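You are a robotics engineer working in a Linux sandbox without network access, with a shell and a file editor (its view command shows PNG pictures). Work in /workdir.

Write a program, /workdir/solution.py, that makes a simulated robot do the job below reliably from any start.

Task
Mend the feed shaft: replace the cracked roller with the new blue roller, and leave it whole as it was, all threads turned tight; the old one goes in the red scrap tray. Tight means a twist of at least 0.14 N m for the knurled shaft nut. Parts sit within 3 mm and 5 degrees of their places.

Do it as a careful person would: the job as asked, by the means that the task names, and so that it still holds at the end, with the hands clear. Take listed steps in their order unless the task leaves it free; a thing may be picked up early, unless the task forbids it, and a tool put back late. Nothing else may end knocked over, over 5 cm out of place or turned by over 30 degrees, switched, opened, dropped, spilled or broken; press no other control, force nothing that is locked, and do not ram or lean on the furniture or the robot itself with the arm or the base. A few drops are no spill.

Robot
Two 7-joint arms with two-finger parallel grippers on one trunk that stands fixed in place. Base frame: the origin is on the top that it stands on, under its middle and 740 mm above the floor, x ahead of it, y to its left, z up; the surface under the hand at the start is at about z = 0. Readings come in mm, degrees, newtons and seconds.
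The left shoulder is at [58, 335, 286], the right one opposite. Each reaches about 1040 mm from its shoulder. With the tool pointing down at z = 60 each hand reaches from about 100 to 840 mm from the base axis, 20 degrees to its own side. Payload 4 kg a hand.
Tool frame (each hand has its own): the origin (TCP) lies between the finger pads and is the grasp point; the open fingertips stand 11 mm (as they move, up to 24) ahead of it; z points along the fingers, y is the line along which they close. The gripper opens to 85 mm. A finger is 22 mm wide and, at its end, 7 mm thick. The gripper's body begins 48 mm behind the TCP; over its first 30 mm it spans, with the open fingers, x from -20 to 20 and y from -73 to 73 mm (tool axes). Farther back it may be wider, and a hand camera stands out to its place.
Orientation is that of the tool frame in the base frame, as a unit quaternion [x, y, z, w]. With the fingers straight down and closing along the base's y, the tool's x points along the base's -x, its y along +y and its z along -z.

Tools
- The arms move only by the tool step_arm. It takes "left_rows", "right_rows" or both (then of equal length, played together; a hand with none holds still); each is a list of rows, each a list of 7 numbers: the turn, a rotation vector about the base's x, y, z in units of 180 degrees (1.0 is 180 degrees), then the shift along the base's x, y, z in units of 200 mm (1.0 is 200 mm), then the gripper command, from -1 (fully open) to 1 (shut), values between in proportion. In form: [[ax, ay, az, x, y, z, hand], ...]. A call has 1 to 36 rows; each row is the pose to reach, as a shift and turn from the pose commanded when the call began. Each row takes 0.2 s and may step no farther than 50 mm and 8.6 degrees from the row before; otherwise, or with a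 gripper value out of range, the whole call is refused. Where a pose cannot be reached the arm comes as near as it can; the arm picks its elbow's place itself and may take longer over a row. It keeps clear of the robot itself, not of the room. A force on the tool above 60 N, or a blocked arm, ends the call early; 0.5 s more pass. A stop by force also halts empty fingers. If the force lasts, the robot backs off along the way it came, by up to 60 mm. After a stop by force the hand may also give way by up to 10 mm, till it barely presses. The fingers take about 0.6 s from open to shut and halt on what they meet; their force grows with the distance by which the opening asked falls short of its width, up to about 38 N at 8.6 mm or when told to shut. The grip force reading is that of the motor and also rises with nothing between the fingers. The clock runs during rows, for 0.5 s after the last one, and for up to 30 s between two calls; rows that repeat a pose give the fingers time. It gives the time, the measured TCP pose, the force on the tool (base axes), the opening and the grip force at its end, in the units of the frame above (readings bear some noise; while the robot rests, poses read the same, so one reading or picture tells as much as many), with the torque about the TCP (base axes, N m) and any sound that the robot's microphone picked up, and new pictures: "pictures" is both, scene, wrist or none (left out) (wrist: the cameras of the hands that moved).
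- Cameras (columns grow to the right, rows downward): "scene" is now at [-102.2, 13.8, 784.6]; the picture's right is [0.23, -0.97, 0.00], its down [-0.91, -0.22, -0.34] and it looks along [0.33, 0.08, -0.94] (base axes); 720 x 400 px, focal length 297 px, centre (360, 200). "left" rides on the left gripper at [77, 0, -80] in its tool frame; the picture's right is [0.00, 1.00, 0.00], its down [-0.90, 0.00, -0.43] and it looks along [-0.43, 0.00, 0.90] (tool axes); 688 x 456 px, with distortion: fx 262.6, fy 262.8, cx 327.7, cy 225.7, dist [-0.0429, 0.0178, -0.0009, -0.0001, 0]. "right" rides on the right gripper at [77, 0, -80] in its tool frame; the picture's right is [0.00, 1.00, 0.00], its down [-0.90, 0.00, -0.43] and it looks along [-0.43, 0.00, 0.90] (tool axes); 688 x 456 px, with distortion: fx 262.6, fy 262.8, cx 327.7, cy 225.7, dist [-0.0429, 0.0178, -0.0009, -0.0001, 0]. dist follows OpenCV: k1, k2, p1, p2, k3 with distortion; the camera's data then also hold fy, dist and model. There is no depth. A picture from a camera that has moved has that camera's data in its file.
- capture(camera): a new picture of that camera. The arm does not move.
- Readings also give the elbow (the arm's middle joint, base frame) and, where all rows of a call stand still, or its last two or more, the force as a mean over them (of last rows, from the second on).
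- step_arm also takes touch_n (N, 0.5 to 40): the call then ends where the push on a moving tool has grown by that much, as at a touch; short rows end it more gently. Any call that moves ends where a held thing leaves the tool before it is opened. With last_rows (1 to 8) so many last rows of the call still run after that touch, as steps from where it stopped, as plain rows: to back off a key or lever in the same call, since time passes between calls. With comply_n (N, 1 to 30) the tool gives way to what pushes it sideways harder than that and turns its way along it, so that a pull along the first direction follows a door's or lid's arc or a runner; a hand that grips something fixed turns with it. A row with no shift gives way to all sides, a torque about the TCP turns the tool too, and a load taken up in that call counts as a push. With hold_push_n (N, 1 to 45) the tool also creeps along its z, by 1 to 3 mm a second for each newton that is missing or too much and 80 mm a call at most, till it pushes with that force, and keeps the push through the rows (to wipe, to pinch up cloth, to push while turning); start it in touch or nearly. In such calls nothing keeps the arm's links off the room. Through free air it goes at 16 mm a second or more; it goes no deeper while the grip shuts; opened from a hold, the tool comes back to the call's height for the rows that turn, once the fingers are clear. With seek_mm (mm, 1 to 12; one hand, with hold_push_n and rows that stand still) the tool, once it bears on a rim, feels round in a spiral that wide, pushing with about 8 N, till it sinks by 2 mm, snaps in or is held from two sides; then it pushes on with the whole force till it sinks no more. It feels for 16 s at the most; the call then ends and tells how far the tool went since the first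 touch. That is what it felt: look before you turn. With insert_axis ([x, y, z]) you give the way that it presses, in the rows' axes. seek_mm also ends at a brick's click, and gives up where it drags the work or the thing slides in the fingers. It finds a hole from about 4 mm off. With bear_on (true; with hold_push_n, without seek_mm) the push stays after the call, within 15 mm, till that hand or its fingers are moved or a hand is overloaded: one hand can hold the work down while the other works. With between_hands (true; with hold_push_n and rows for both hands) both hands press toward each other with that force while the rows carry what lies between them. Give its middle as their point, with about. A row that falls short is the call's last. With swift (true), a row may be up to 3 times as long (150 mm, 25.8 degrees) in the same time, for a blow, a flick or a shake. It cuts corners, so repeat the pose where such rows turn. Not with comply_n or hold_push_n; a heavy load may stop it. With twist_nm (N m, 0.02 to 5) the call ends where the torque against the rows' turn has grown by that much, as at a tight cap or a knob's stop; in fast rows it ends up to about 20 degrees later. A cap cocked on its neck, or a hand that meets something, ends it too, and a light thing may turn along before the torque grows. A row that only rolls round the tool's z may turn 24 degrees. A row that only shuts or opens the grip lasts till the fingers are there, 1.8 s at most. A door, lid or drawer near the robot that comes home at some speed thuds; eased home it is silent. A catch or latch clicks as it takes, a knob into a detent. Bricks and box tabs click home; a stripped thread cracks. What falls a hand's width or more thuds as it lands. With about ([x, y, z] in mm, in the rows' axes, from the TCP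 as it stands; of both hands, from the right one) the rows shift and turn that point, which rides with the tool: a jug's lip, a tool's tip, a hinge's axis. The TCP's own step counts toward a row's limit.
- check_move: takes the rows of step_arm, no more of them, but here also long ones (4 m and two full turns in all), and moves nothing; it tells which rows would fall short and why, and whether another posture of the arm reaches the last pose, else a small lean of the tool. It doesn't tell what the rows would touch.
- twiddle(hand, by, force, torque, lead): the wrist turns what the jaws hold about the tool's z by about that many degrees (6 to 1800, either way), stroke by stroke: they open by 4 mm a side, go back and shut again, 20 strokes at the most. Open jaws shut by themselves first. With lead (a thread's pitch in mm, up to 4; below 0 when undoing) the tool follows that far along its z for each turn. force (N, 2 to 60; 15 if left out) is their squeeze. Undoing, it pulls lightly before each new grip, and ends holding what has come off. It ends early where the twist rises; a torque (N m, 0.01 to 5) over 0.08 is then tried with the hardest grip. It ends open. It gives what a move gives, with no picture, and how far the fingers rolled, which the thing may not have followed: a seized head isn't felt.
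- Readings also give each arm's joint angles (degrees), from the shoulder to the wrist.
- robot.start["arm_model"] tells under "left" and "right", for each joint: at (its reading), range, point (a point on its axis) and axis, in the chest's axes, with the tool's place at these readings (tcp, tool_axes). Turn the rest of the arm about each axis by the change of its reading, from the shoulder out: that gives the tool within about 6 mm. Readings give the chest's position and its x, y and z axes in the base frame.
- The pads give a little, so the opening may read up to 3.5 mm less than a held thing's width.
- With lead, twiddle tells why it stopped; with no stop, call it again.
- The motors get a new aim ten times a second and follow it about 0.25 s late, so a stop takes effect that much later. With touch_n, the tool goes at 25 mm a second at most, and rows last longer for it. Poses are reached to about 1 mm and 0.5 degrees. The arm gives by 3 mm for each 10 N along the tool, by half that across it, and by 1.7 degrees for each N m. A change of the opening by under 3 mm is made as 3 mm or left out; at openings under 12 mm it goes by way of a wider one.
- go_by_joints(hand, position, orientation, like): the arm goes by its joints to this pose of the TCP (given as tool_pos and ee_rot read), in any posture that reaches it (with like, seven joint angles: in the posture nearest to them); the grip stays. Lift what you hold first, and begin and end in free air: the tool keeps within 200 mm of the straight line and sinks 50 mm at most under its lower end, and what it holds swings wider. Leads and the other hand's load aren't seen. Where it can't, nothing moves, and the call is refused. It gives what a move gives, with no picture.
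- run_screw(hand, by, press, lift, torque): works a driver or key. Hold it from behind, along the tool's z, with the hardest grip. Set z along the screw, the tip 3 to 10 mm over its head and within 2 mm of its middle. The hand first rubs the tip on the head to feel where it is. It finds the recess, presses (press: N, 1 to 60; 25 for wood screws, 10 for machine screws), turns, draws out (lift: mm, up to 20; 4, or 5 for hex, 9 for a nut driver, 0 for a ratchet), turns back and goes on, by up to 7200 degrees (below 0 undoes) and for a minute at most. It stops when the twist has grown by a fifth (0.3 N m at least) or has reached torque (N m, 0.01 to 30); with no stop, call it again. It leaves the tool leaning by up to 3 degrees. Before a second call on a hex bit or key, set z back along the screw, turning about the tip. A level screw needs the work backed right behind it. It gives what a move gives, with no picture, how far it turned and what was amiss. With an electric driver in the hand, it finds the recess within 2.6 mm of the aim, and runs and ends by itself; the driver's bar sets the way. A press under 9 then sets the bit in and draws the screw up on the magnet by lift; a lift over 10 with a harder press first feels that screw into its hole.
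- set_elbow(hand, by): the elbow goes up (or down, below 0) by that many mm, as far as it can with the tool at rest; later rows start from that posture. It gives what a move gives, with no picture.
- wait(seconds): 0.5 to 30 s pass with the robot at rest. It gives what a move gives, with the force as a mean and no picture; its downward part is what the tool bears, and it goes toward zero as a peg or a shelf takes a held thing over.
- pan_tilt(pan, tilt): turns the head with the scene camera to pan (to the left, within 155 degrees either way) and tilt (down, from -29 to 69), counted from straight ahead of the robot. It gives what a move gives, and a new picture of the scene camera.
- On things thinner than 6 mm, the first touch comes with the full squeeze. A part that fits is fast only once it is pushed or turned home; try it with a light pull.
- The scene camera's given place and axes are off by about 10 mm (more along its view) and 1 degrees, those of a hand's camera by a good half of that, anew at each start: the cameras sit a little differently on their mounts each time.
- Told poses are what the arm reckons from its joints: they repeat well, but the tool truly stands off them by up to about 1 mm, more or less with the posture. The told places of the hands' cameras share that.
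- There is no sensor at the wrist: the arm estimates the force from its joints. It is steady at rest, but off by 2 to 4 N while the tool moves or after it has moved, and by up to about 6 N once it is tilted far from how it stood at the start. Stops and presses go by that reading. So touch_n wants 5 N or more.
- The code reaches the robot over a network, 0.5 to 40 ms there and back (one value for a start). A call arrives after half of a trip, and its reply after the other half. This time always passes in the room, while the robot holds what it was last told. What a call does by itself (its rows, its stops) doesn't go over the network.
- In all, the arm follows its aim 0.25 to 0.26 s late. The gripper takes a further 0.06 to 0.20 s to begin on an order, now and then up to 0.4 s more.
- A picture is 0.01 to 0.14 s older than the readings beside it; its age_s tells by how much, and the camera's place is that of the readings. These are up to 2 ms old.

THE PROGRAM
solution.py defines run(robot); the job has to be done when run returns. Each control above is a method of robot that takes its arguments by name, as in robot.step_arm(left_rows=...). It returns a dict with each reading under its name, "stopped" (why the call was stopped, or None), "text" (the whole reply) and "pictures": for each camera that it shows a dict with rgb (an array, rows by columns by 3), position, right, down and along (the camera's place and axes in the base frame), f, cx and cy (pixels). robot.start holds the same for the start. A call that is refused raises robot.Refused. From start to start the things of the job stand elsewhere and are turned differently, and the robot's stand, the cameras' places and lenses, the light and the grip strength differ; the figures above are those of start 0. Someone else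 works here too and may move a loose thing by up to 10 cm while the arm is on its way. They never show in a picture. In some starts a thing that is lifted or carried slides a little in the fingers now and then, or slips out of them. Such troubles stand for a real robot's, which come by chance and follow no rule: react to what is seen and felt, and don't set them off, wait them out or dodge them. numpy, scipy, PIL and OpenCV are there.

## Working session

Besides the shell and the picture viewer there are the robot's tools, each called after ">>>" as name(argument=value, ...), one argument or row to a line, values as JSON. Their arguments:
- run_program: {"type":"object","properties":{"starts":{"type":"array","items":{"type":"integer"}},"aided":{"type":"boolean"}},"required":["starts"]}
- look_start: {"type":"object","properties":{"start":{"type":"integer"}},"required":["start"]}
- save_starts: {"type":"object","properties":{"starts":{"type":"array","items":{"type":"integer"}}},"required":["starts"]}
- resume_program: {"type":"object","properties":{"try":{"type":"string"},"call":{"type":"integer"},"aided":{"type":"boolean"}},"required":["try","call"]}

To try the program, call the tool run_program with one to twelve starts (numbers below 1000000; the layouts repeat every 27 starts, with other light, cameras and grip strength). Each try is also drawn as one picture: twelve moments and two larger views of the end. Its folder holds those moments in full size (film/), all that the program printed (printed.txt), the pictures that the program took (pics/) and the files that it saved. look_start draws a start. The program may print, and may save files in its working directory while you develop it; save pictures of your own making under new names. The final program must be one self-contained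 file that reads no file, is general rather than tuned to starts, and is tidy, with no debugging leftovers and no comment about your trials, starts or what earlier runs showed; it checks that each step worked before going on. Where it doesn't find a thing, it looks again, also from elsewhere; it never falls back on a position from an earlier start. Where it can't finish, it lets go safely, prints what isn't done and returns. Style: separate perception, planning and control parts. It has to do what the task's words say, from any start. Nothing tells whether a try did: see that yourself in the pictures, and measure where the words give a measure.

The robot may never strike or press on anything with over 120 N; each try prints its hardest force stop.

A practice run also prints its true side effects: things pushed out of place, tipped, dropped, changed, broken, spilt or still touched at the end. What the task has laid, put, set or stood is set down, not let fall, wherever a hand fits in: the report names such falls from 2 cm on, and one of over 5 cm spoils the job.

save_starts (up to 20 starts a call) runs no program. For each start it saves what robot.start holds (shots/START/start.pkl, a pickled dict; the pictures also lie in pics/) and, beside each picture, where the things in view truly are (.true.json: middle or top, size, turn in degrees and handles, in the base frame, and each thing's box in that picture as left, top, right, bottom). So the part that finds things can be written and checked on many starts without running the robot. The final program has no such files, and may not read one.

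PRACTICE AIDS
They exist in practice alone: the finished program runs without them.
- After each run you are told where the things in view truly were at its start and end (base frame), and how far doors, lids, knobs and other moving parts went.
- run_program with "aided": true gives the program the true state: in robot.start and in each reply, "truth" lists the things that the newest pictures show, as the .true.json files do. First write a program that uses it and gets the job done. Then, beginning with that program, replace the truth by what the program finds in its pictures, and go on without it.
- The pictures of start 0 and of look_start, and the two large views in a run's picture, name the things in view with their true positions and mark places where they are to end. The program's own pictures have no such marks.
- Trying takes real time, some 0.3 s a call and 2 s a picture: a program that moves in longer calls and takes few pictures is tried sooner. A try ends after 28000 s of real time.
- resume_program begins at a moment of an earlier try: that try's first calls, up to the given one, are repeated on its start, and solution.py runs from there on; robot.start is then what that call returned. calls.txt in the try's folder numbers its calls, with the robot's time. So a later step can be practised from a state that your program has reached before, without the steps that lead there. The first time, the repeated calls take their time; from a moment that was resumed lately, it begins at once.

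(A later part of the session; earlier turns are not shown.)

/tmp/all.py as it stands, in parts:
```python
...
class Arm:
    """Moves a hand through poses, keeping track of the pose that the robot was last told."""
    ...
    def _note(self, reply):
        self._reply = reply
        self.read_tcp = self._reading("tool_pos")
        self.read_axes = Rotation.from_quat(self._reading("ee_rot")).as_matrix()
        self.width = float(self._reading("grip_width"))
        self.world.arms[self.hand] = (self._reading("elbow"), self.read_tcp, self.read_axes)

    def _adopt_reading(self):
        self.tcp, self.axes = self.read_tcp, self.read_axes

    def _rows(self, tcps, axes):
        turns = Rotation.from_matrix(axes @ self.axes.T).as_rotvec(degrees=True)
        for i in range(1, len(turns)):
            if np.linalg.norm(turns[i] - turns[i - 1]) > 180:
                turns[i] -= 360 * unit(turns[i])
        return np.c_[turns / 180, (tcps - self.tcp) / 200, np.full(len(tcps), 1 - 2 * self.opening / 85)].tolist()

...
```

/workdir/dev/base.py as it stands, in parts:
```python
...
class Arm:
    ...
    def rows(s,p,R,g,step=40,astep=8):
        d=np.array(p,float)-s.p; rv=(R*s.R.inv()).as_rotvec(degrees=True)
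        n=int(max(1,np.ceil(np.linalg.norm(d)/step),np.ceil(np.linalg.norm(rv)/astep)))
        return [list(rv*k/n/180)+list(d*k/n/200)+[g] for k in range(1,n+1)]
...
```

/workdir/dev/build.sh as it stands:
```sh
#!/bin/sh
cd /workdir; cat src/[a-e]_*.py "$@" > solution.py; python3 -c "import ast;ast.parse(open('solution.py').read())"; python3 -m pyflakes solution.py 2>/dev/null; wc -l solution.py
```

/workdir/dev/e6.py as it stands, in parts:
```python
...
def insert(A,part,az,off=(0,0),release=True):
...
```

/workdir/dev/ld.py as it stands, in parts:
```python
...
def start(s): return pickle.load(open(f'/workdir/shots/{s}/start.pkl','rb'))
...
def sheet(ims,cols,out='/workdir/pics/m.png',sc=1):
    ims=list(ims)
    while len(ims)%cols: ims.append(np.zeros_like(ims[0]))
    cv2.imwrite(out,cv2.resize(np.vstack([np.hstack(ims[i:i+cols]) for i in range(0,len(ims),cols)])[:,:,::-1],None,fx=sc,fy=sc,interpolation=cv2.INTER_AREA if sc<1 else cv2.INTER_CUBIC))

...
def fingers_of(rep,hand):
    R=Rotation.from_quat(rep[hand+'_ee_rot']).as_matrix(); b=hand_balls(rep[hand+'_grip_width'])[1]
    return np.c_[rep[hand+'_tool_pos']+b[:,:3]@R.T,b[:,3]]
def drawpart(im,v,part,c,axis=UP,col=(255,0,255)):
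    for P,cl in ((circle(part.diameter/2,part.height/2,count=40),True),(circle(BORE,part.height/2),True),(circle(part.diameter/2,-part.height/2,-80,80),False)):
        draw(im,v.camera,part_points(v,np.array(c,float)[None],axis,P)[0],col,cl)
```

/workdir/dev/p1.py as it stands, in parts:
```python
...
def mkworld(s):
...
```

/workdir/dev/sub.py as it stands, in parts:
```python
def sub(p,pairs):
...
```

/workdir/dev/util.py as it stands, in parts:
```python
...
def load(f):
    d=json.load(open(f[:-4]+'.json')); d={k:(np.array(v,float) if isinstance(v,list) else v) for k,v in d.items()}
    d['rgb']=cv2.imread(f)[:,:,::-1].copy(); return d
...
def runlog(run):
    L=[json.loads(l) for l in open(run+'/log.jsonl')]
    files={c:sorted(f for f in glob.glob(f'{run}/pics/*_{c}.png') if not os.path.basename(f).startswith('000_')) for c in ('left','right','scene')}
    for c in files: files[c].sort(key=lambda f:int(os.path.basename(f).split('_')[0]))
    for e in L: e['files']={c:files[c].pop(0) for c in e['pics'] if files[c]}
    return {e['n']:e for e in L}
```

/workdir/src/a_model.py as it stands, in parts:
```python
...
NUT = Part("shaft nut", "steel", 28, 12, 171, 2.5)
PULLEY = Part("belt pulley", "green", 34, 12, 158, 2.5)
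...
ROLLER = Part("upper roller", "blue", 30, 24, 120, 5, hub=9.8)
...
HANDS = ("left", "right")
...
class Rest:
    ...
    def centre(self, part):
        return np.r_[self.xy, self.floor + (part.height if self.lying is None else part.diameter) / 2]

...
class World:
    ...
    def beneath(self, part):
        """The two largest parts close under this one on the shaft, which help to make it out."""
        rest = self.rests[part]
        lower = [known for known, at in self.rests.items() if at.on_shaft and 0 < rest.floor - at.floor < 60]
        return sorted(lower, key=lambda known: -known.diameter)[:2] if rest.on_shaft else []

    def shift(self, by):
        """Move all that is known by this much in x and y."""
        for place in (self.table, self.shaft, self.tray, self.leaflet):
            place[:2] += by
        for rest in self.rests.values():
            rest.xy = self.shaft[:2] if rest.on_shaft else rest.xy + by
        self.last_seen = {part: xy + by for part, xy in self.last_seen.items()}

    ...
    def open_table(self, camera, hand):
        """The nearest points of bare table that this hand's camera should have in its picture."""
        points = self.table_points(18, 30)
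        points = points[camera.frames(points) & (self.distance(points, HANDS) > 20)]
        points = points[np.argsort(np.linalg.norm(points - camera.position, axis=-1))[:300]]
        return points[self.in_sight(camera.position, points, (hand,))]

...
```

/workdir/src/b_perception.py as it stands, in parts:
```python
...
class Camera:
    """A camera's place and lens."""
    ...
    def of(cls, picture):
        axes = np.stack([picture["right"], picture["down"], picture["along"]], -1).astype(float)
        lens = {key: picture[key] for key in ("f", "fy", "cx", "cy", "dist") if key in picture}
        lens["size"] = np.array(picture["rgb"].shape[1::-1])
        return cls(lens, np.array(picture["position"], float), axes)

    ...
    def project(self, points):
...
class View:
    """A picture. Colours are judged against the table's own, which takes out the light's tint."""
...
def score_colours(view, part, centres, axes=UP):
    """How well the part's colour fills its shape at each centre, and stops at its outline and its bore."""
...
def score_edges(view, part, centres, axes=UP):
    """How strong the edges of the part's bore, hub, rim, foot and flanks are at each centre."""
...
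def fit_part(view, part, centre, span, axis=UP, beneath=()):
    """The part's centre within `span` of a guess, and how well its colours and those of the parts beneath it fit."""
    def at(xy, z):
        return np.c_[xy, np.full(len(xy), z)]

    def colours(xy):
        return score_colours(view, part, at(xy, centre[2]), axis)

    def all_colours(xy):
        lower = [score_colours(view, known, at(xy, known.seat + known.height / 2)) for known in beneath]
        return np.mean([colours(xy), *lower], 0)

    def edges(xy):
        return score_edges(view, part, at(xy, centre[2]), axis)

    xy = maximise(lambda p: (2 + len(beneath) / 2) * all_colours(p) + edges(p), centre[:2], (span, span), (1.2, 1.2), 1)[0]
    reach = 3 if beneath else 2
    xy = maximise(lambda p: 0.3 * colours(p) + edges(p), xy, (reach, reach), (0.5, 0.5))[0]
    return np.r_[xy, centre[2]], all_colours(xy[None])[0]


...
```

```bash
cd /workdir && cat dev/p1.py dev/scene.py dev/cs.py dev/p2.py dev/ld.py dev/util.py
```

```text
# offline planner check on the true layouts
exec(open('/workdir/dev/ld.py').read())
def mkworld(s):
    st=start(s); L=layout(s); w=World({h:Linkage(st,h) for h in HANDS})
    w.shaft,w.tray,w.leaflet=L['shaft'],L['tray'],L['leaflet']; y=L['shaft'][2]
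    w.table=np.r_[placed(L['shaft'],np.array([[0,122.,0]]))[0][:2],y]
    if s==18: w.table=np.array([285,-190,-46.])
    if s==19: w.table=np.array([208,-50,-48.])
    w.rests={p:w.on_shaft(p.seat) for p in STACK}; w.rests[SPARE]=Rest(L['spare'][:2]); poses={}
    for h in HANDS:
        R=Rotation.from_quat(st[h+'_ee_rot']).as_matrix(); t=np.array(st[h+'_tool_pos']); w.arms[h]=(np.array(st[h+'_elbow']),t,R)
        poses[h]=w.linkages[h].unwound(pose_of(t,R),st[h+'_joint angles'][6])
    return st,w,poses
if __name__=='__main__':
  for s in map(int,sys.argv[1:]):
    t0=time.time(); st,w,poses=mkworld(s); P=Planner(w); hand=P.first_hand(); out=[]
    def setpose(h,p):
        poses[h]=p; t,R=tool_frames(p); w.arms[h]=(w.linkages[h].solve(p)[1],t,R)
    def go(way,op):
        h=way.hand; o=other(h); sweep=[way.poses[-1]+[0,0,0,k*way.stroke,0] for k in (-1,1) if way.stroke]
        for c in P.retreats(o,poses[o],np.vstack([between(poses[h],way.poses[0],5),way.poses,*sweep])):
            r=P.route(o,poses[o],c,85)
            if r: out.append(f'[park {o} {c.round()} legs{len(r)}]'); setpose(o,c); break
        r=P.route(h,poses[h],way.poses[0],op); setpose(h,way.poses[0])
        return f"{h[0]}{way.azimuth:.0f}/{way.hold.tilt:.0f} r{P.room_along(way):.0f}"+(f' ±{way.stroke:.0f}' if way.stroke else '')+(' NOROUTE' if r is None else ' via' if len(r)>1 else '')
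    for part,goal in STEPS:
        for k in range(3):
            way=P.pickup(part,goal,hand,{h:poses[h][3] for h in HANDS})
            if way is None: out.append(part.name+' NOPICK'); break
            hand=way.hand; a=go(way,way.hold.opening); del w.rests[part]
            put=P.putdown(hand,way.hold,goal,poses[hand])
            if put is None: out.append(part.name+' NOPUT'); break
            b=go(put,part.diameter); w.rests[part]=put.rest
            out.append(f"{part.name.split()[-1][:3]}:{a}>{b}"+('' if put.rest.on_shaft or put.rest.floor else f'@{put.rest.xy.round()}'))
            if goal=='table' or put.rest.on_shaft or put.rest.floor: break
    print(s,f'{time.time()-t0:.0f}s',' | '.join(out))
# rebuilds world + views of an aided run from its log
exec(open('/workdir/dev/p1.py').read().split("if __name__")[0])
import re
def views_of(run):
    s=int(run.split('start')[1]); L=util.runlog(run); txt=open(run+'/printed.txt').read()
    mounts={}
    w=mkworld(s%27)[1]
    last=None; cal=[(int(m[1]),np.array(eval(m[2]))) for m in re.finditer(r'\[(\d+) \d+s\] calibrate (\[.*?\])',txt)]
    for n,m in cal: mounts[L[n]['kw']['camera']]=m
    for n,e in L.items():
        r=e['reply']
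        if 'right_tool_pos' in r: last=r
        if e['call']!='capture' or e['kw']['camera'] not in mounts or 'truth' not in r: continue
        h=e['kw']['camera']; p=util.load(e['files'][h]); cam=Camera.of(p).remounted(mounts[h]); w.rests={}; T=[]
        for side in HANDS: w.arms[side]=(np.array(last[side+'_elbow']),np.array(last[side+'_tool_pos']),Rotation.from_quat(last[side+'_ee_rot']).as_matrix())
        for t in r['truth']:
            if t['name']=='red scrap tray': w.tray=np.array([*t['centre'][:2],t['yaw']])
            if t['name'] in NAMES:
                q=NAMES[t['name']]; c=np.array(t['centre'])
                if q is ROLLER and ROLLER in w.rests: q=SPARE
                lying=None if t['tilt']<30 or t['tilt']>150 else 0.
                rest=Rest(c[:2],c[2]-(q.height if lying is None else q.diameter)/2,lying,bool(c[2]>50 and np.linalg.norm(c[:2]-w.shaft[:2])<5))
                if c[2]<35 or rest.on_shaft: w.rests[q]=rest
        v=View(p,cam,w.open_table(cam,h),fingers_of(last,h)); v.pic=p; v.rep=last; v.hand=h; v.truth=r['truth']
        yield n,e,v,w
exec(open('/workdir/dev/p1.py').read().split("if __name__")[0])
import re,glob
def cal_sets(run):
    s=int(run.split('start')[1]); L=util.runlog(run); w=mkworld(s%27)[1]
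    last=None; sets=[]; cur=[]
    for n,e in L.items():
        r=e['reply']
        if 'right_tool_pos' in r: last=r
        if e['call']!='capture': continue
        if 'calibrate' not in e['stack'] or len(cur)==5:
            if cur: sets.append(cur); cur=[]
            if 'calibrate' not in e['stack']: continue
        h=e['kw']['camera']; p=util.load(e['files'][h]); cam=Camera.of(p)
        for side in HANDS: w.arms[side]=(np.array(last[side+'_elbow']),np.array(last[side+'_tool_pos']),Rotation.from_quat(last[side+'_ee_rot']).as_matrix())
        v=View(p,cam,w.open_table(cam,h),fingers_of(last,h)); v.pic=p; v.n=n; v.truth=r.get('truth'); v.stack=e['stack']; cur.append(v)
    return w,sets
exec(open('/workdir/dev/p1.py').read().split("if __name__")[0])
rng=np.random.default_rng(0); mode=sys.argv[1]; bad=[]; n=0
for s in map(int,sys.argv[2:]):
    st,w,poses=mkworld(s); P=Planner(w); hand=P.first_hand()
    for h in HANDS: w.arms[h]=(w.linkages[h].shoulder+[0,0,420],w.linkages[h].shoulder+[0,0,900],np.eye(3))
    for part in (NUT,PULLEY,BUSH,ROLLER,SPACER):
        del w.rests[part]; w.rests[part]=P.putdown(hand,Hold.usual(part,tilts_at_shaft(part)[0]),'table',np.r_[w.shaft[:2],229,0,0]).rest
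    for k in range(30):
        part=[NUT,PULLEY,BUSH,ROLLER,SPACER,SPARE][rng.integers(6)] if mode=='move' else [BUSH,ROLLER,SPACER,SPACER,SPARE,PULLEY,NUT][rng.integers(5)]
        old=w.rests.pop(part)
        while True:
            xy=old.xy+rng.uniform(40,100)*heading(rng.uniform(0,360))[:2] if mode=='move' else w.shaft[:2]+rng.uniform(50,260)*heading(rng.uniform(0,360))[:2]
            p=np.r_[xy,6]; gap=w.distance(p,HANDS)-part.diameter/2
            if gap>(8 if mode=='move' else 1) and w.inside_table(p)>15 and w.floor(p[None])[0]==0: break
        w.rests[part]=Rest(xy,0.,None if mode=='move' else rng.uniform(0,180)); n+=1
        if P.pickup(part,'shaft',hand,{h:0 for h in HANDS}) is None:
            near={'mast':w._to_mast(p),'leaf':w._to_leaflet(p),'plate':to_box(p,w.shaft,PLATE),'tray':to_box(p,w.tray,TRAY),'base':min(to_post(p,l.shoulder,48,290) for l in w.linkages.values()),'part':min(np.linalg.norm(r.xy-xy)-q.diameter/2 for q,r in w.rests.items() if q is not part)}
            bad.append(1); print(s,part.name,xy.round(),{k:round(float(v)) for k,v in near.items() if v<70})
        w.rests[part]=old
print(len(bad),'of',n)
import sys,pickle,glob,json,time,os
sys.path.insert(0,'/workdir/dev')
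import util
_src=''.join(open(f).read() for f in sorted(glob.glob('/workdir/src/[a-e]_*.py')))
open('/tmp/all.py','w').write(_src); exec(compile(_src,'/tmp/all.py','exec'))
np.set_printoptions(suppress=True,linewidth=220,precision=2)
def start(s): return pickle.load(open(f'/workdir/shots/{s}/start.pkl','rb'))
def layout(s):
    th={}
    for c in ['scene','left','right']:
        for t in json.load(open(f'/workdir/shots/{s}/pics/000_{c}.true.json'))['things']:
            th[(t['name'],tuple(t.get('centre',t.get('top'))))]=t
    L=list(th.values()); g=lambda n:[t for t in L if t['name']==n]; pl=lambda t:np.array([*t.get('centre',t.get('top'))[:2],t['yaw']])
    return dict(shaft=pl(g('knurled shaft nut')[0]),leaflet=pl(g('leaflet')[0]),tray=pl(g('feed scrap')[0]),spare=pl([t for t in g('blue roller') if t['centre'][2]<20][0]))
def draw(im,cam,P,col,closed=True):
    cv2.polylines(im,[(cam.project(np.array(P,float))*16).astype(np.int32)],closed,col,1,cv2.LINE_AA,4)
def rect(h,z): return np.array([[-h[0],-h[1],z],[h[0],-h[1],z],[h[0],h[1],z],[-h[0],h[1],z]],float)
def dense(P):
    return np.vstack([np.linspace(a,b,12) for a,b in zip(P,np.roll(P,-1,0))])
def drawworld(im,cam,w):
    if w.table is not None: draw(im,cam,dense(placed(w.table,rect(TABLE,0))),(0,255,255))
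    if w.shaft is None: return
    draw(im,cam,dense(placed(w.shaft,rect(PLATE,8))),(255,255,0)); draw(im,cam,placed(w.shaft,circle(14,183)),(255,0,255)); draw(im,cam,dense(placed(w.tray,rect(TRAY,30))),(0,255,0))
    L=rect(LEAFLET,0); L[2:,2]=265; L[2:,1]=LEAFLET_LEAN-LEAFLET[1]; draw(im,cam,dense(placed(w.leaflet,L)),(255,0,0))
def sheet(ims,cols,out='/workdir/pics/m.png',sc=1):
    ims=list(ims)
    while len(ims)%cols: ims.append(np.zeros_like(ims[0]))
    cv2.imwrite(out,cv2.resize(np.vstack([np.hstack(ims[i:i+cols]) for i in range(0,len(ims),cols)])[:,:,::-1],None,fx=sc,fy=sc,interpolation=cv2.INTER_AREA if sc<1 else cv2.INTER_CUBIC))

NAMES={'knurled shaft nut':NUT,'belt pulley':PULLEY,'brass bush':BUSH,'blue roller':ROLLER,'long spacer':SPACER,'cracked roller':CRACKED}
def fingers_of(rep,hand):
    R=Rotation.from_quat(rep[hand+'_ee_rot']).as_matrix(); b=hand_balls(rep[hand+'_grip_width'])[1]
    return np.c_[rep[hand+'_tool_pos']+b[:,:3]@R.T,b[:,3]]
def drawpart(im,v,part,c,axis=UP,col=(255,0,255)):
    for P,cl in ((circle(part.diameter/2,part.height/2,count=40),True),(circle(BORE,part.height/2),True),(circle(part.diameter/2,-part.height/2,-80,80),False)):
        draw(im,v.camera,part_points(v,np.array(c,float)[None],axis,P)[0],col,cl)
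import json,cv2,numpy as np,pickle
def load(f):
    d=json.load(open(f[:-4]+'.json')); d={k:(np.array(v,float) if isinstance(v,list) else v) for k,v in d.items()}
    d['rgb']=cv2.imread(f)[:,:,::-1].copy(); return d
def proj(c,P):
    P=np.asarray(P,float)-c['position']; z=P@c['along']; x=P@c['right']/z; y=P@c['down']/z
    if 'dist' in c:
        k1,k2,p1,p2,k3=c['dist']; r=x*x+y*y; g=1+k1*r+k2*r*r
        x,y=x*g+2*p1*x*y+p2*(r+2*x*x), y*g+p1*(r+2*y*y)+2*p2*x*y
    return np.stack([c['f']*x+c['cx'],c.get('fy',c['f'])*y+c['cy']],-1)
def ray(c,u,v):
    K=np.array([[c['f'],0,c['cx']],[0,c.get('fy',c['f']),c['cy']],[0,0,1]])
    x,y=cv2.undistortPoints(np.array([[[u,v]]],float),K,np.array(c.get('dist',np.zeros(5))))[0,0]
    d=c['along']+x*c['right']+y*c['down']; return d/np.linalg.norm(d)
def onz(c,u,v,z=0):
    d=ray(c,u,v); return c['position']+d*(z-c['position'][2])/d[2]
def tri(obs):
    A=np.zeros((3,3));b=np.zeros(3)
    for c,u,v in obs:
        d=ray(c,u,v);M=np.eye(3)-np.outer(d,d);A+=M;b+=M@c['position']
    return np.linalg.solve(A,b)
def ortho(c,x0=-300,x1=800,y0=-900,y1=900,res=3,z=0):
    X,Y=np.meshgrid(np.arange(x1,x0,-res),np.arange(y1,y0,-res),indexing='ij')
    uv=proj(c,np.stack([X,Y,np.full_like(X,z)],-1)).astype(np.float32)
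    return cv2.remap(c['rgb'],uv[...,0],uv[...,1],cv2.INTER_LINEAR)
import glob,os
def runlog(run):
    L=[json.loads(l) for l in open(run+'/log.jsonl')]
    files={c:sorted(f for f in glob.glob(f'{run}/pics/*_{c}.png') if not os.path.basename(f).startswith('000_')) for c in ('left','right','scene')}
    for c in files: files[c].sort(key=lambda f:int(os.path.basename(f).split('_')[0]))
    for e in L: e['files']={c:files[c].pop(0) for c in e['pics'] if files[c]}
    return {e['n']:e for e in L}
```

```bash
cd /workdir && cat > dev/q1.py <<'EOF'
# find_shaft_top on recorded first views, and putdown for lying holds
exec(open('/workdir/dev/p1.py').read().split("if __name__")[0])
import glob
for run in sorted(glob.glob('/workdir/runs/012_*')):
    s=int(run.split('start')[1]); L=util.runlog(run); w=mkworld(s%27)[1]; true=w.shaft[:2].copy(); last=None
    for n,e in L.items():
        r=e['reply']
        if 'right_tool_pos' in r: last=r
        if e['call']=='capture' and 'measure_shaft' in e['stack'] and 'calibrate' not in e['stack']:
            h=e['kw']['camera']; p=util.load(e['files'][h]); cam=Camera.of(p)
            for side in HANDS: w.arms[side]=(np.array(last[side+'_elbow']),np.array(last[side+'_tool_pos']),Rotation.from_quat(last[side+'_ee_rot']).as_matrix())
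            out=[]
            for off in ([25,-20],[-30,5],[0,35]):
                w.shift(true+off-w.shaft[:2]); v=View(p,cam,w.open_table(cam,h),fingers_of(last,h)); t0=time.time()
                c,f=fit_part(v,NUT,w.rests[NUT].centre(NUT),50,beneath=w.beneath(NUT)); out.append(f'{(c[:2]-true).round(1)} {f:.2f}')
            print(s,n,out,f'{time.time()-t0:.1f}s'); break
EOF
python3 dev/q1.py; python3 dev/p1.py 0 7 | cut -c1-900
```

```text
109 7 ['[-0.5  1. ] 0.40', '[-0.4  1. ] 0.40', '[-0.4  1. ] 0.40'] 0.3s
110 7 ['[-2.7  2. ] 0.57', '[-2.7  2.1] 0.58', '[-2.7  2.1] 0.58'] 0.3s
111 9 ['[5.  0.4] 0.24', '[5.1 0.4] 0.26', '[5.  0.4] 0.24'] 0.3s
112 7 ['[ 6.2 -4.6] 0.64', '[ 6.2 -4.7] 0.64', '[ 6.2 -4.7] 0.64'] 0.3s
114 6 ['[-1.3  2.8] 0.25', '[-1.3  2.8] 0.25', '[-1.3  2.8] 0.25'] 0.3s
115 7 ['[-3.4  4.9] 0.53', '[-3.5  4.9] 0.54', '[-3.5  4.9] 0.54'] 0.3s
116 7 ['[0.4 2.7] 0.58', '[0.3 2.7] 0.59', '[0.3 2.7] 0.59'] 0.3s
117 9 ['[3.2 5.4] 0.18', '[3.2 5.4] 0.18', '[3.2 5.4] 0.18'] 0.3s
118 9 ['[4.9 1. ] 0.39', '[4.9 1. ] 0.39', '[4.9 1. ] 0.39'] 0.3s
119 6 ['[ 1.3 -6.6] 0.45', '[ 1.2 -6.6] 0.44', '[ 1.2 -6.7] 0.45'] 0.3s
120 6 ['[-4.6 -4.7] 0.52', '[-4.6 -4.7] 0.51', '[-4.6 -4.7] 0.52'] 0.3s
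127 6 ['[0.1 2.9] 0.46', '[0.1 2.9] 0.46', '[0.1 2.9] 0.46'] 0.3s
0 4s nut:r140/0 r48 ±70>r120/0 r31@[258. 134.] | pul:r120/0 r48>r120/0 r24@[238. 208.] | bus:r120/0 r48>r110/0 r31@[248.  59.] | rol:r110/0 r48>r110/0 r25@[268. -15.] | [park left [386. 655. 330. 155.   0.] legs1] | spa:r150/30 r30>r-10/30 r31 via@[160. 248.] | rol:r0/30 r34>r0/30 r14 | rol:r170/0 r22>r170/0 r46@[ 46. 150.] | rol:r30/30 r19 via>r10/30 r28 | spa:r-10/30 r31>r-10/30 r40 | rol:r-10/0 r25>r-10/0 r48 | bus:r-10/0 r31>r-10/0 r48 | pul:r-10/0 r27>r-10/0 r48 | nut:r20/0 r45>r20/0 r48 ±70
7 3s [park left [290. 728. 330. 170.   0.] legs1] | nut:r10/0 r45 ±70>r10/0 r28@[147.  51.] | pul:r10/0 r45>r10/0 r35@[222.  67.] | [park left [-170.  728.  330.  230.    0.] legs2] | bus:r10/0 r45>r10/0 r26@[203. 277.] | rol:r10/0 r45>r-50/0 r25@[ 40. 169.] | spa:r-50/30 r35>r-50/30 r31@[247. 338.] | rol:r0/30 r32>r-0/30 r15 | rol:r-60/30 r27>r-60/30 r30 | spa:r-60/30 r33>r-60/30 r31 | rol:r-50/0 r25>r-50/0 r44 | bus:r-50/0 r26>r-50/0 r44 | pul:r-50/0 r28>r-50/0 r44 | nut:r10/0 r28>r10/0 r45 ±70
```

```bash
cd /workdir && cat > dev/q2.py <<'EOF'
exec(open('/workdir/dev/p1.py').read().split("if __name__")[0])
import glob
ims=[]
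for run in sorted(glob.glob('/workdir/runs/012_*')):
    s=int(run.split('start')[1]); L=util.runlog(run); w=mkworld(s%27)[1]; true=w.shaft[:2].copy(); last=None
    for n,e in L.items():
        r=e['reply']
        if 'right_tool_pos' in r: last=r
        if e['call']=='capture' and 'measure_shaft' in e['stack'] and 'calibrate' not in e['stack']:
            h=e['kw']['camera']; p=util.load(e['files'][h]); cam=Camera.of(p)
            for side in HANDS: w.arms[side]=(np.array(last[side+'_elbow']),np.array(last[side+'_tool_pos']),Rotation.from_quat(last[side+'_ee_rot']).as_matrix())
            v=View(p,cam,w.open_table(cam,h),fingers_of(last,h))
            c,f=fit_part(v,NUT,w.rests[NUT].centre(NUT),50,beneath=w.beneath(NUT))
            sc=[score_colours(v,q,np.r_[c[:2],q.seat+q.height/2][None])[0] for q in (NUT,PULLEY,ROLLER)]
            # score at wrong places
            w2=[fit_part(v,NUT,c+np.r_[o,0],30,beneath=w.beneath(NUT))[1] for o in ([70,0],[-70,0],[0,70],[0,-70])]
            print(s,np.round(sc,2),round(score_edges(v,NUT,c[None])[0],2),np.round(w2,2), round(np.linalg.norm(cam.position-c)))
            im=p['rgb'].copy(); u,vv=cam.project(c).astype(int)
            for q in (NUT,PULLEY,ROLLER): drawpart(im,v,q,np.r_[c[:2],q.seat+q.height/2])
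            ims.append(np.hstack([p['rgb'][vv-40:vv+60,u-40:u+40],im[vv-40:vv+60,u-40:u+40]])); break
sheet(ims,4,sc=2.5)
EOF
python3 dev/q2.py
```

```text
109 [0.52 0.25 0.41] 1.94 [0.14 0.   0.   0.18] 198
110 [0.49 0.49 0.77] 1.67 [0.07 0.   0.01 0.15] 303
111 [0.43 0.29 0.02] 1.74 [0. 0. 0. 0.] 194
112 [0.48 0.55 0.88] 2.22 [0.12 0.03 0.09 0.21] 301
114 [0.51 0.23 0.02] 1.5 [0.01 0.16 0.   0.15] 192
115 [0.5  0.49 0.63] 1.92 [0.1  0.01 0.05 0.18] 302
116 [0.48 0.55 0.73] 1.82 [0.22 0.01 0.06 0.11] 319
117 [0.49 0.03 0.02] 1.64 [0.14 0.1  0.04 0.07] 193
118 [0.41 0.24 0.52] 1.42 [0.11 0.01 0.   0.14] 198
119 [0.44 0.43 0.44] 1.11 [0.   0.03 0.12 0.28] 329
120 [0.46 0.38 0.75] 1.21 [0.04 0.05 0.15 0.  ] 337
127 [0.52 0.22 0.64] 1.45 [0.04 0.01 0.1  0.1 ] 196Traceback (most recent call last):
  File "/workdir/dev/q2.py", line 21, in <module>
    sheet(ims,4,sc=2.5)
    ~~~~~^^^^^^^^^^^^^^
  File "<string>", line 28, in sheet
    return _nx.concatenate(arrs, 1, dtype=dtype, casting=casting)
           ~~~~~~~~~~~~~~~^^^^^^^^^^^^^^^^^^^^^^^^^^^^^^^^^^^^^^^
ValueError: all the input array dimensions except for the concatenation axis must match exactly, but along dimension 0, the array at index 0 has size 100 and the array at index 2 has size 0
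```

View /workdir/pics/m.png

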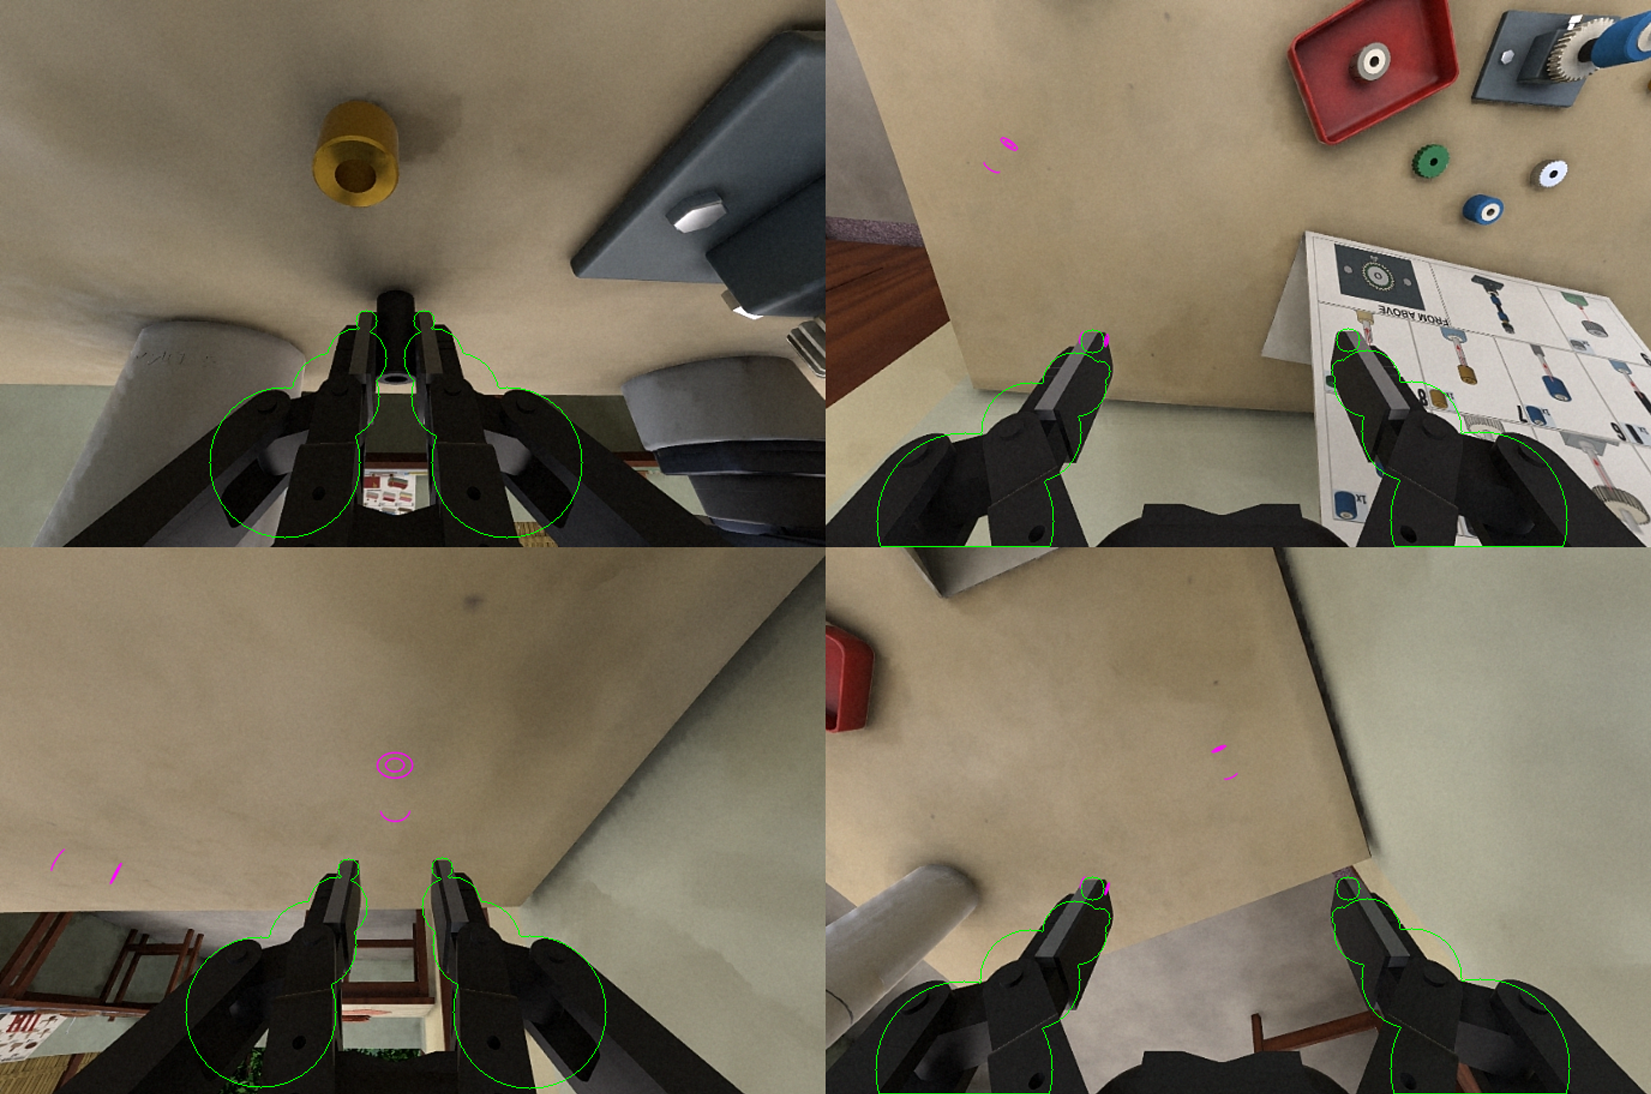

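```bash
cd /workdir && cat dev/sub.py dev/c4.py && python3 - <<'EOF'
import sys; sys.path.insert(0,'dev')
from sub import sub
sub('src/b_perception.py',[
('''    """The part's centre within `span` of a guess, and how well its colours and those of the parts beneath it fit."""''',
 '''    """The part's centre within `span` of a guess, and how well its colours fit. Parts beneath it help to place it."""'''),
('''    return np.r_[xy, centre[2]], all_colours(xy[None])[0]''','''    return np.r_[xy, centre[2]], colours(xy[None])[0]'''),
])
EOF
python3 dev/c4.py runs/012_* runs/009_* 2>&1 | cut -c1-220
```

```text
def sub(p,pairs):
    s=open(p).read()
    for a,b in pairs:
        if isinstance(a,tuple):
            i=s.index(a[0]); j=s.index(a[1],i); s=s[:i]+b+s[j:]
        else:
            assert s.count(a)==1,(p,a,s.count(a)); s=s.replace(a,b)
    open(p,'w').write(s)
exec(open('/workdir/dev/cs.py').read())
rng=np.random.default_rng(0)
_ls=least_squares; costs=[]
def least_squares(*a,**k):
    r=_ls(*a,**k); costs.append((len(k['args'][0]),r.cost)); return r
for run in sys.argv[1:]:
    w,sets=cal_sets(run); true=w.shaft[:2].copy()
    for vs in sets:
        if 'measure_shaft' not in vs[0].stack: continue
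        told=[v.camera for v in vs]; out=[]
        for k in range(4):
            for v,c in zip(vs,told): v.camera=c
            w.shift(true+rng.uniform(-8,8,2)*(k>0)-w.shaft[:2]); costs.clear(); t0=time.time()
            r=fit_mount(vs,w,NUT)
            out.append('None' if r is None else (f'{r[0].round(1)} ' if k==0 else '')+f'{(r[1]-true).round(1)} c{costs[-1][1]:.1f}/{costs[-1][0]}')
        print(run[-3:],' | '.join(out),f'{time.time()-t0:.1f}s')
109 [-1.6  1.5 -3.7 -0.   0.3  0.2] [0.3 0.4] c0.8/5 | [0.2 0.4] c0.9/5 | [0.3 0.4] c0.9/5 | [0.3 0.4] c0.9/5 0.4s
110 [ 0.3  0.8 -4.1  0.3 -0.3  0.2] [ 0.1 -0.1] c0.9/5 | [ 0.1 -0.1] c1.0/5 | [ 0.1 -0.1] c0.9/5 | [ 0.1 -0.1] c0.9/5 0.4s
111 [ 1.8  1.   3.4 -0.   0.6 -0. ] [0.3 1.1] c1.2/5 | [0.3 1.1] c1.2/5 | [0.3 1.1] c1.2/5 | [0.3 1.1] c1.3/5 0.4s
112 [ 1.9  2.7  5.1 -0.4  0.2 -0.3] [1.  0.4] c1.4/5 | [1.  0.4] c1.3/5 | [1.  0.4] c1.4/5 | [1.  0.4] c1.4/5 0.4s
114 [-0.5  3.7 -2.4 -0.2  0.2  0.4] [0.6 1.1] c1.2/5 | [0.6 1.1] c1.3/5 | [0.6 1. ] c1.2/5 | [0.6 1.1] c1.2/5 0.4s
115 [-3.4 -0.1 -6.   0.4  0.6 -0.4] [-0.   0.1] c3.4/5 | [-0.1  0.1] c3.5/5 | [-0.   0.1] c3.4/5 | [-0.   0.1] c3.4/5 0.4s
116 [ 1.4 -2.3 -5.4 -0.3 -0.2  0. ] [ 0.6 -0.3] c1.2/5 | [ 0.6 -0.3] c1.2/5 | [ 0.6 -0.3] c1.1/5 | [ 0.6 -0.3] c1.2/5 0.4s
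117 [ 4.   2.4 -6.5 -0.3  0.2  0.4] [-0.5  0.5] c2.0/5 | [-0.5  0.5] c2.0/5 | [-0.5  0.5] c1.9/5 | [-0.5  0.5] c2.0/5 0.4s
118 [ 3.9  3.8 -3.5 -0.4  0.   0.2] [0.3 0.6] c1.9/5 | [0.3 0.6] c1.8/5 | [0.3 0.6] c1.8/5 | [0.3 0.5] c1.8/5 0.4s
118 [ 4.2  3.9 -3.6 -0.5 -0.   0.2] [0.4 0.6] c2.1/5 | [0.4 0.6] c2.0/5 | [0.3 0.6] c2.1/5 | [0.4 0.6] c2.1/5 0.5s
119 [  2.1  -1.  -11.7   0.1   0.1  -0.2] [ 0.1 -0.9] c2.3/5 | [ 0.1 -0.9] c2.3/5 | [ 0.1 -0.9] c2.3/5 | [ 0.1 -0.9] c2.3/5 0.5s
120 [ 3.1  0.4 -7.4  0.2  0.1  0.2] [-0.3 -0.5] c1.6/4 | [-0.4 -0.5] c1.7/4 | [-0.4 -0.6] c1.6/4 | [-0.4 -0.6] c1.6/4 0.3s
127 [-2.6  3.2 -3.5 -0.1 -0.2  0.1] [ 0.1 -0. ] c0.9/4 | [0.1 0. ] c0.9/4 | [0.1 0. ] c0.9/4 | [0.1 0. ] c0.9/4 0.3s
t81 [ 1.2  3.4  4.7 -0.7  0.4  0.7] [0.7 0.5] c3.7/5 | [0.7 0.5] c3.8/5 | [0.7 0.5] c3.8/5 | [0.7 0.4] c3.6/5 0.5s
t86 [2.6 7.3 1.5 0.2 0.2 0.1] [-0.  -0.4] c2.8/5 | [-0.  -0.4] c2.7/5 | [-0.  -0.4] c2.8/5 | [-0.  -0.4] c2.8/5 0.5s
t99 [ 2.4  1.4 -3.   0.1 -0.  -0.1] [0.4 1.1] c0.6/5 | [0.4 1.1] c0.6/5 | [0.5 1.1] c0.7/5 | [0.5 1.1] c0.7/5 0.5s
```

```bash
cd /workdir && cat > dev/drop.py <<'EOF'


# ---- development only: open the jaws at a chance moment of a carry, to practise the recovery ----
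_play0=Arm._play
_rng=None
def _play(self,tcps,axes,**options):
    global _rng
    if _rng is None: _rng=np.random.default_rng(int(abs(self.robot.start['left_tool_pos'][0]*100+self.robot.start['pictures']['scene']['rgb'].mean()*1000)))
    if self.hold and not options and len(tcps)>1 and self.opening==0 and np.abs(tcps[-1]-self.tcp).max()>8 and DROPS[0]<DROPS[1]:
        hit=np.flatnonzero(_rng.random(len(tcps))<1/110)
        if len(hit):
            k=hit[0]; rows=self._rows(tcps,axes); rows=(rows+rows[-1:]*3)[:k+3]
            for r in rows[k:]: r[6]=1-2*(self.hold.width+9)/85
            DROPS[0]+=1
            self._note(self.robot.step_arm(**{f'{self.hand}_rows':rows})); self._adopt_reading()
            print(f'[{self.robot.n}] ### DROP {self.hold.part.name} at {self.measured}')
            return _play0(self,self.tcp[None],self.axes[None])
    return _play0(self,tcps,axes,**options)
DROPS=[0,3]
Arm._play=_play
EOF
dev/build.sh dev/tail.py dev/drop.py
```

```text
1888 solution.py
```

>>> run_program(
  starts=[135,136,138,140,143,145,147,150,153,155,157,160],
  aided=true,
)

```text
start 135: the program ran to its end; ended at 628 s after 424 calls; force stops 0; side effects: none; picture: runs/014_start135/film.png
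truly, at the start (base frame, mm): drive gear middle [151.0, 127.0, 41.0], turned -86.0 degrees; short spacer middle [151.0, 127.0, 54.0], turned -86.0 degrees; blue roller middle [81.0, 168.0, 12.0], turned -177.0 degrees; long spacer middle [151.0, 127.0, 103.0], turned -86.0 degrees; blue roller middle [151.0, 127.0, 132.0], turned -86.0 degrees; brass bush middle [151.0, 127.0, 151.0], turned -86.0 degrees; belt pulley middle [151.0, 127.0, 164.0], turned -86.0 degrees; knurled shaft nut middle [151.0, 127.0, 177.0], turned -86.0 degrees; cracked roller middle [151.0, 127.0, 74.0], turned -86.0 degrees; feed scrap top [212.0, -159.0, 4.0], turned -86.0 degrees; leaflet middle [454.0, 252.0, 133.0], turned -86.0 degrees
truly, at the end (base frame, mm): drive gear middle [151.0, 127.0, 41.0], turned -86.0 degrees; short spacer middle [151.0, 128.0, 54.0], turned -86.0 degrees; blue roller middle [151.0, 127.0, 74.0], turned -123.0 degrees; long spacer middle [151.0, 127.0, 103.0], turned -37.0 degrees; blue roller middle [151.0, 127.0, 132.0], turned -86.0 degrees; brass bush middle [151.0, 127.0, 151.0], turned -80.0 degrees; belt pulley middle [152.0, 127.0, 164.0], turned -72.0 degrees; knurled shaft nut middle [151.0, 127.0, 177.0], turned -14.0 degrees; cracked roller middle [214.0, -156.0, 16.0], turned -86.0 degrees; feed scrap top [212.0, -159.0, 4.0], turned -86.0 degrees; leaflet middle [454.0, 252.0, 133.0], turned -86.0 degrees; red scrap tray middle [212.0, -159.0, 15.0], turned -86.0 degrees
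5. 105.  -1.  63. -94.]
   fit_held 0.0
[291 419s] grasp w 18.0 out -0.4 below 10.5 (10.6) ref 0.0
[295 424s] begin right brass bush [152.2 126.8 154.5 -30.    0. ] stroke 0.0 q [  80.   24.    2.   87.   -0.   69. -108.]
   fit_held 0.0
[299 429s] meet_shaft 168.7
   wobble [151.1 127.5 166.4]
   release at [151.2 127.4 143.7] F [-1.1  2.5  1.3]
[304 439s] deliver DONE brass bush Rest(xy=array([151.8, 127. ]), floor=144, lying=None, on_shaft=True)
[308 442s] begin right belt pulley [220.4  85.5   9.9 -10.    0. ] stroke 0.0 q [ 68.  22.  -2.  91.   1.  67. -79.]
   fit_held 0.0
[315 449s] grasp w 34.0 out 0.6 below 9.7 (9.9) ref 0.0
[316] ### DROP belt pulley at [218.8  84.4  58.4 -10.1  -0. ]
Trying again: the belt pulley has slipped from the fingers.
[326 462s] relocate belt pulley Rest(xy=array([219.9,  83.7]), floor=np.float64(0.0), lying=None, on_shaft=False)
[326 462s] search belt pulley Rest(xy=array([219.9,  83.7]), floor=np.float64(0.0), lying=None, on_shaft=False)
[329 464s] begin right belt pulley [219.9  83.7   9.9 -10.    0. ] stroke 0.0 q [ 70.  21.   2.  92.  -1.  67. -78.]
[335 471s] relocate belt pulley Rest(xy=array([269.6, 125.2]), floor=np.float64(0.0), lying=None, on_shaft=False)
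Trying again: the belt pulley is not where it was.
[339 475s] begin right belt pulley [269.6 125.2   9.9 -20.    0. ] stroke 0.0 q [ 68.  29.   4.  80.  -2.  72. -83.]
   fit_held 0.0
[346 482s] grasp w 33.6 out 0.3 below 9.4 (9.9) ref 0.0
[350 487s] begin right belt pulley [151.5 127.1 167.4 -20.    0. ] stroke 0.0 q [ 80.  24.   2.  87.  -1.  69. -98.]
   fit_held 0.0
[354 492s] meet_shaft 168.6
   wobble [151.2 127.4 166.3]
   release at [151.2 127.7 157.3] F [-0.5  1.3  1.7]
[359 501s] deliver DONE belt pulley Rest(xy=array([151.8, 127. ]), floor=158, lying=None, on_shaft=True)
[363 505s] begin right shaft nut [249.1 190.5  10.5  20.    0. ] stroke 0.0 q [ 67.  36.  -6.  67.   4.  77. -53.]
   fit_held -0.4
[370 511s] grasp w 28.0 out -0.3 below 10.3 (10.5) ref -0.4
[374 516s] begin right shaft nut [152.  127.1 181.3  20.    0. ] stroke 70.0 q [ 74.  25.  -7.  87.   4.  69. -62.]
   fit_held -0.13333333333333336
[378 520s] meet_shaft 178.4
[418 623s] tighten 0.39 az -2.5
[421 626s] tighten 0.37 az -2.5
   find_on_shaft 171
[422 626s] deliver DONE shaft nut Rest(xy=array([151.8, 127. ]), floor=np.float64(171.0), lying=None, on_shaft=True)
Done: the new roller is on the shaft, the nut is tight, and the cracked roller is in the tray.
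end 424 628.4 real 1621

start 136: the program ran to its end; ended at 300 s after 205 calls; force stops 0; side effects: none; picture: runs/014_start136/film.png
truly, at the start (base frame, mm): drive gear middle [170.0, 186.0, 41.0], turned -95.0 degrees; short spacer middle [170.0, 186.0, 54.0], turned -95.0 degrees; blue roller middle [261.0, 76.0, 12.0], turned -146.0 degrees; long spacer middle [170.0, 186.0, 103.0], turned -95.0 degrees; blue roller middle [170.0, 186.0, 132.0], turned -95.0 degrees; belt pulley middle [170.0, 186.0, 164.0], turned -95.0 degrees; knurled shaft nut middle [170.0, 186.0, 177.0], turned -95.0 degrees; cracked roller middle [170.0, 186.0, 74.0], turned -95.0 degrees; feed scrap top [186.0, -106.0, 4.0], turned -95.0 degrees; leaflet middle [445.0, 72.0, 133.0], turned -81.0 degrees; red scrap tray middle [186.0, -106.0, 15.0], turned -95.0 degrees
truly, at the end (base frame, mm): drive gear middle [170.0, 186.0, 41.0], turned -96.0 degrees; short spacer middle [170.0, 186.0, 54.0], turned -96.0 degrees; blue roller middle [171.0, 186.0, 74.0], turned -146.0 degrees; long spacer middle [109.0, 366.0, 7.0], turned -145.0 degrees; blue roller middle [270.0, 190.0, 12.0], turned -115.0 degrees; brass bush middle [246.0, 282.0, 7.0], turned -93.0 degrees; belt pulley middle [70.0, 130.0, 6.0], turned -125.0 degrees; knurled shaft nut middle [126.0, 80.0, 6.0], turned -83.0 degrees; cracked roller middle [184.0, -104.0, 16.0], turned -96.0 degrees; feed scrap top [186.0, -106.0, 4.0], turned -95.0 degrees; leaflet middle [445.0, 72.0, 133.0], turned -81.0 degrees; red scrap tray middle [186.0, -106.0, 15.0], turned -95.0 degrees
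[159 232s] deliver DONE long spacer Rest(xy=array([109.2, 366.9]), floor=np.float64(0.0), lying=np.float64(125.0), on_shaft=False)
[162 234s] begin right cracked roller [170.5 186.1  78.3 -10.   30. ] stroke 0.0 q [ 46.  41. -28.  71. -12.  78. -76.]
[165 239s] grasp w 30.0 out 0.0 below 16.3 (16.3) ref None
[170 249s] begin right cracked roller [ 184.9 -103.8   20.3  -10.    30. ] stroke 0.0 q [ 13.  14. -27. 113. -17.  75. -42.]
   release at [ 184.5 -103.9    5.1] F [ 0.8 -2.3  0.2]
[179 258s] deliver DONE cracked roller Rest(xy=array([ 184.2, -104.3]), floor=4.0, lying=None, on_shaft=False)
[183 262s] begin right new roller [260.8  75.9  16.3 -60.   30. ] stroke 0.0 q [ 27.  19. -21. 106. -29.  50. -89.]
   fit_held 0.0
[189 268s] grasp w 30.0 out -1.3 below 16.0 (16.3) ref 0.0
[193 272s] begin right new roller [171.1 185.   78.  -60.   30. ] stroke 0.0 q [  47.   23.  -21.  100.  -24.   42. -110.]
   fit_held 0.0
[198 281s] seek 4 True -> [170.1 188.5 168.9]
[198 281s] meet_shaft 168.9
   wobble [169.9 187.9 166.6]
   release at [170.  188.1  61.9] F [ 1.7 -1.   0.6]
[204 298s] deliver DONE new roller Rest(xy=array([170.5, 186.1]), floor=62, lying=None, on_shaft=True)
Trying again: the left camera could not be measured on the long spacer.
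Trying again: the left camera could not be measured on the long spacer.
Trying again: the left camera could not be measured on the long spacer.
Trying again: the left camera could not be measured on the long spacer.
Trying again: the left camera could not be measured on the long spacer.
Trying again: the left camera could not be measured on the long spacer.
Trying again: the left camera could not be measured on the long spacer.
Trying again: the left camera could not be measured on the long spacer.
Trying again: the left camera could not be measured on the long spacer.
Trying again: the left camera could not be measured on the long spacer.
Trying again: the left camera could not be measured on the long spacer.
Trying again: the left camera could not be measured on the long spacer.
Trying again: the left camera could not be measured on the long spacer.
Trying again: the left camera could not be measured on the long spacer.
Trying again: the left camera could not be measured on the long spacer.
Not finished: the long spacer could not be brought to the shaft.
Left to do: long spacer to the shaft, upper roller to the shaft, brass bush to the shaft, belt pulley to the shaft, shaft nut to the shaft.
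end 205 300.2 real 868

start 138: the program ran to its end; ended at 579 s after 450 calls; force stops 0; side effects: vr feed pulley on the floor; picture: runs/014_start138/film.png
truly, at the start (base frame, mm): drive gear middle [142.0, 143.0, 41.0], turned -84.0 degrees; blue roller middle [208.0, 34.0, 12.0], turned -153.0 degrees; long spacer middle [142.0, 143.0, 103.0], turned -84.0 degrees; blue roller middle [142.0, 143.0, 132.0], turned -84.0 degrees; belt pulley middle [142.0, 143.0, 164.0], turned -84.0 degrees; knurled shaft nut middle [142.0, 143.0, 177.0], turned -84.0 degrees; cracked roller middle [142.0, 143.0, 74.0], turned -84.0 degrees; feed scrap top [213.0, -141.0, 4.0], turned -84.0 degrees; leaflet middle [444.0, 275.0, 133.0], turned -74.0 degrees
truly, at the end (base frame, mm): drive gear middle [142.0, 144.0, 41.0], turned -85.0 degrees; blue roller middle [142.0, 144.0, 74.0], turned -154.0 degrees; long spacer middle [143.0, 143.0, 103.0], turned 97.0 degrees; blue roller middle [143.0, 144.0, 132.0], turned -89.0 degrees; brass bush middle [79.0, 149.0, 7.0], turned 107.0 degrees; belt pulley middle [-310.0, -71.0, -734.0], turned 38.0 degrees; knurled shaft nut middle [235.0, 212.0, 6.0], turned -3.0 degrees; cracked roller middle [213.0, -140.0, 16.0], turned -85.0 degrees; feed scrap top [213.0, -141.0, 4.0], turned -84.0 degrees; red scrap tray middle [213.0, -141.0, 15.0], turned -84.0 degrees; leaflet middle [444.0, 275.0, 133.0], turned -74.0 degrees
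ss bush.
[381 504s] begin right brass bush [ 79.1 149.1  10.6 160.    0. ] stroke 0.0 q [ 60.  33. -45.  83.  23.  74.  53.]
[386 510s] relocate brass bush Rest(xy=array([ 79.1, 149. ]), floor=np.float64(0.0), lying=None, on_shaft=False)
Trying again: the fingers met something over the brass bush.
[390 514s] begin right brass bush [ 79.1 149.   10.6 160.    0. ] stroke 0.0 q [ 60.  33. -45.  83.  23.  74.  53.]
[395 520s] relocate brass bush Rest(xy=array([ 79. , 149.1]), floor=np.float64(0.0), lying=None, on_shaft=False)
Trying again: the fingers met something over the brass bush.
[399 524s] begin right brass bush [ 79.  149.1  10.6 160.    0. ] stroke 0.0 q [ 61.  33. -44.  83.  23.  74.  53.]
[404 529s] relocate brass bush Rest(xy=array([ 79.2, 149.1]), floor=np.float64(0.0), lying=None, on_shaft=False)
Trying again: the fingers met something over the brass bush.
[408 533s] begin right brass bush [ 79.2 149.1  10.6 160.    0. ] stroke 0.0 q [ 60.  33. -45.  83.  23.  73.  53.]
[413 539s] relocate brass bush Rest(xy=array([ 79., 149.]), floor=np.float64(0.0), lying=None, on_shaft=False)
Trying again: the fingers met something over the brass bush.
[417 542s] begin right brass bush [ 79.  149.   10.6 160.    0. ] stroke 0.0 q [ 61.  33. -44.  83.  23.  74.  53.]
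[422 548s] relocate brass bush Rest(xy=array([ 79.1, 149.1]), floor=np.float64(0.0), lying=None, on_shaft=False)
Trying again: the fingers met something over the brass bush.
[426 552s] begin right brass bush [ 79.1 149.1  10.6 160.    0. ] stroke 0.0 q [ 61.  33. -44.  83.  23.  74.  54.]
[431 557s] relocate brass bush Rest(xy=array([ 79., 149.]), floor=np.float64(0.0), lying=None, on_shaft=False)
Trying again: the fingers met something over the brass bush.
[435 561s] begin right brass bush [ 79.  149.   10.6 160.    0. ] stroke 0.0 q [ 61.  33. -44.  83.  23.  74.  53.]
[440 567s] relocate brass bush Rest(xy=array([ 78.9, 149. ]), floor=np.float64(0.0), lying=None, on_shaft=False)
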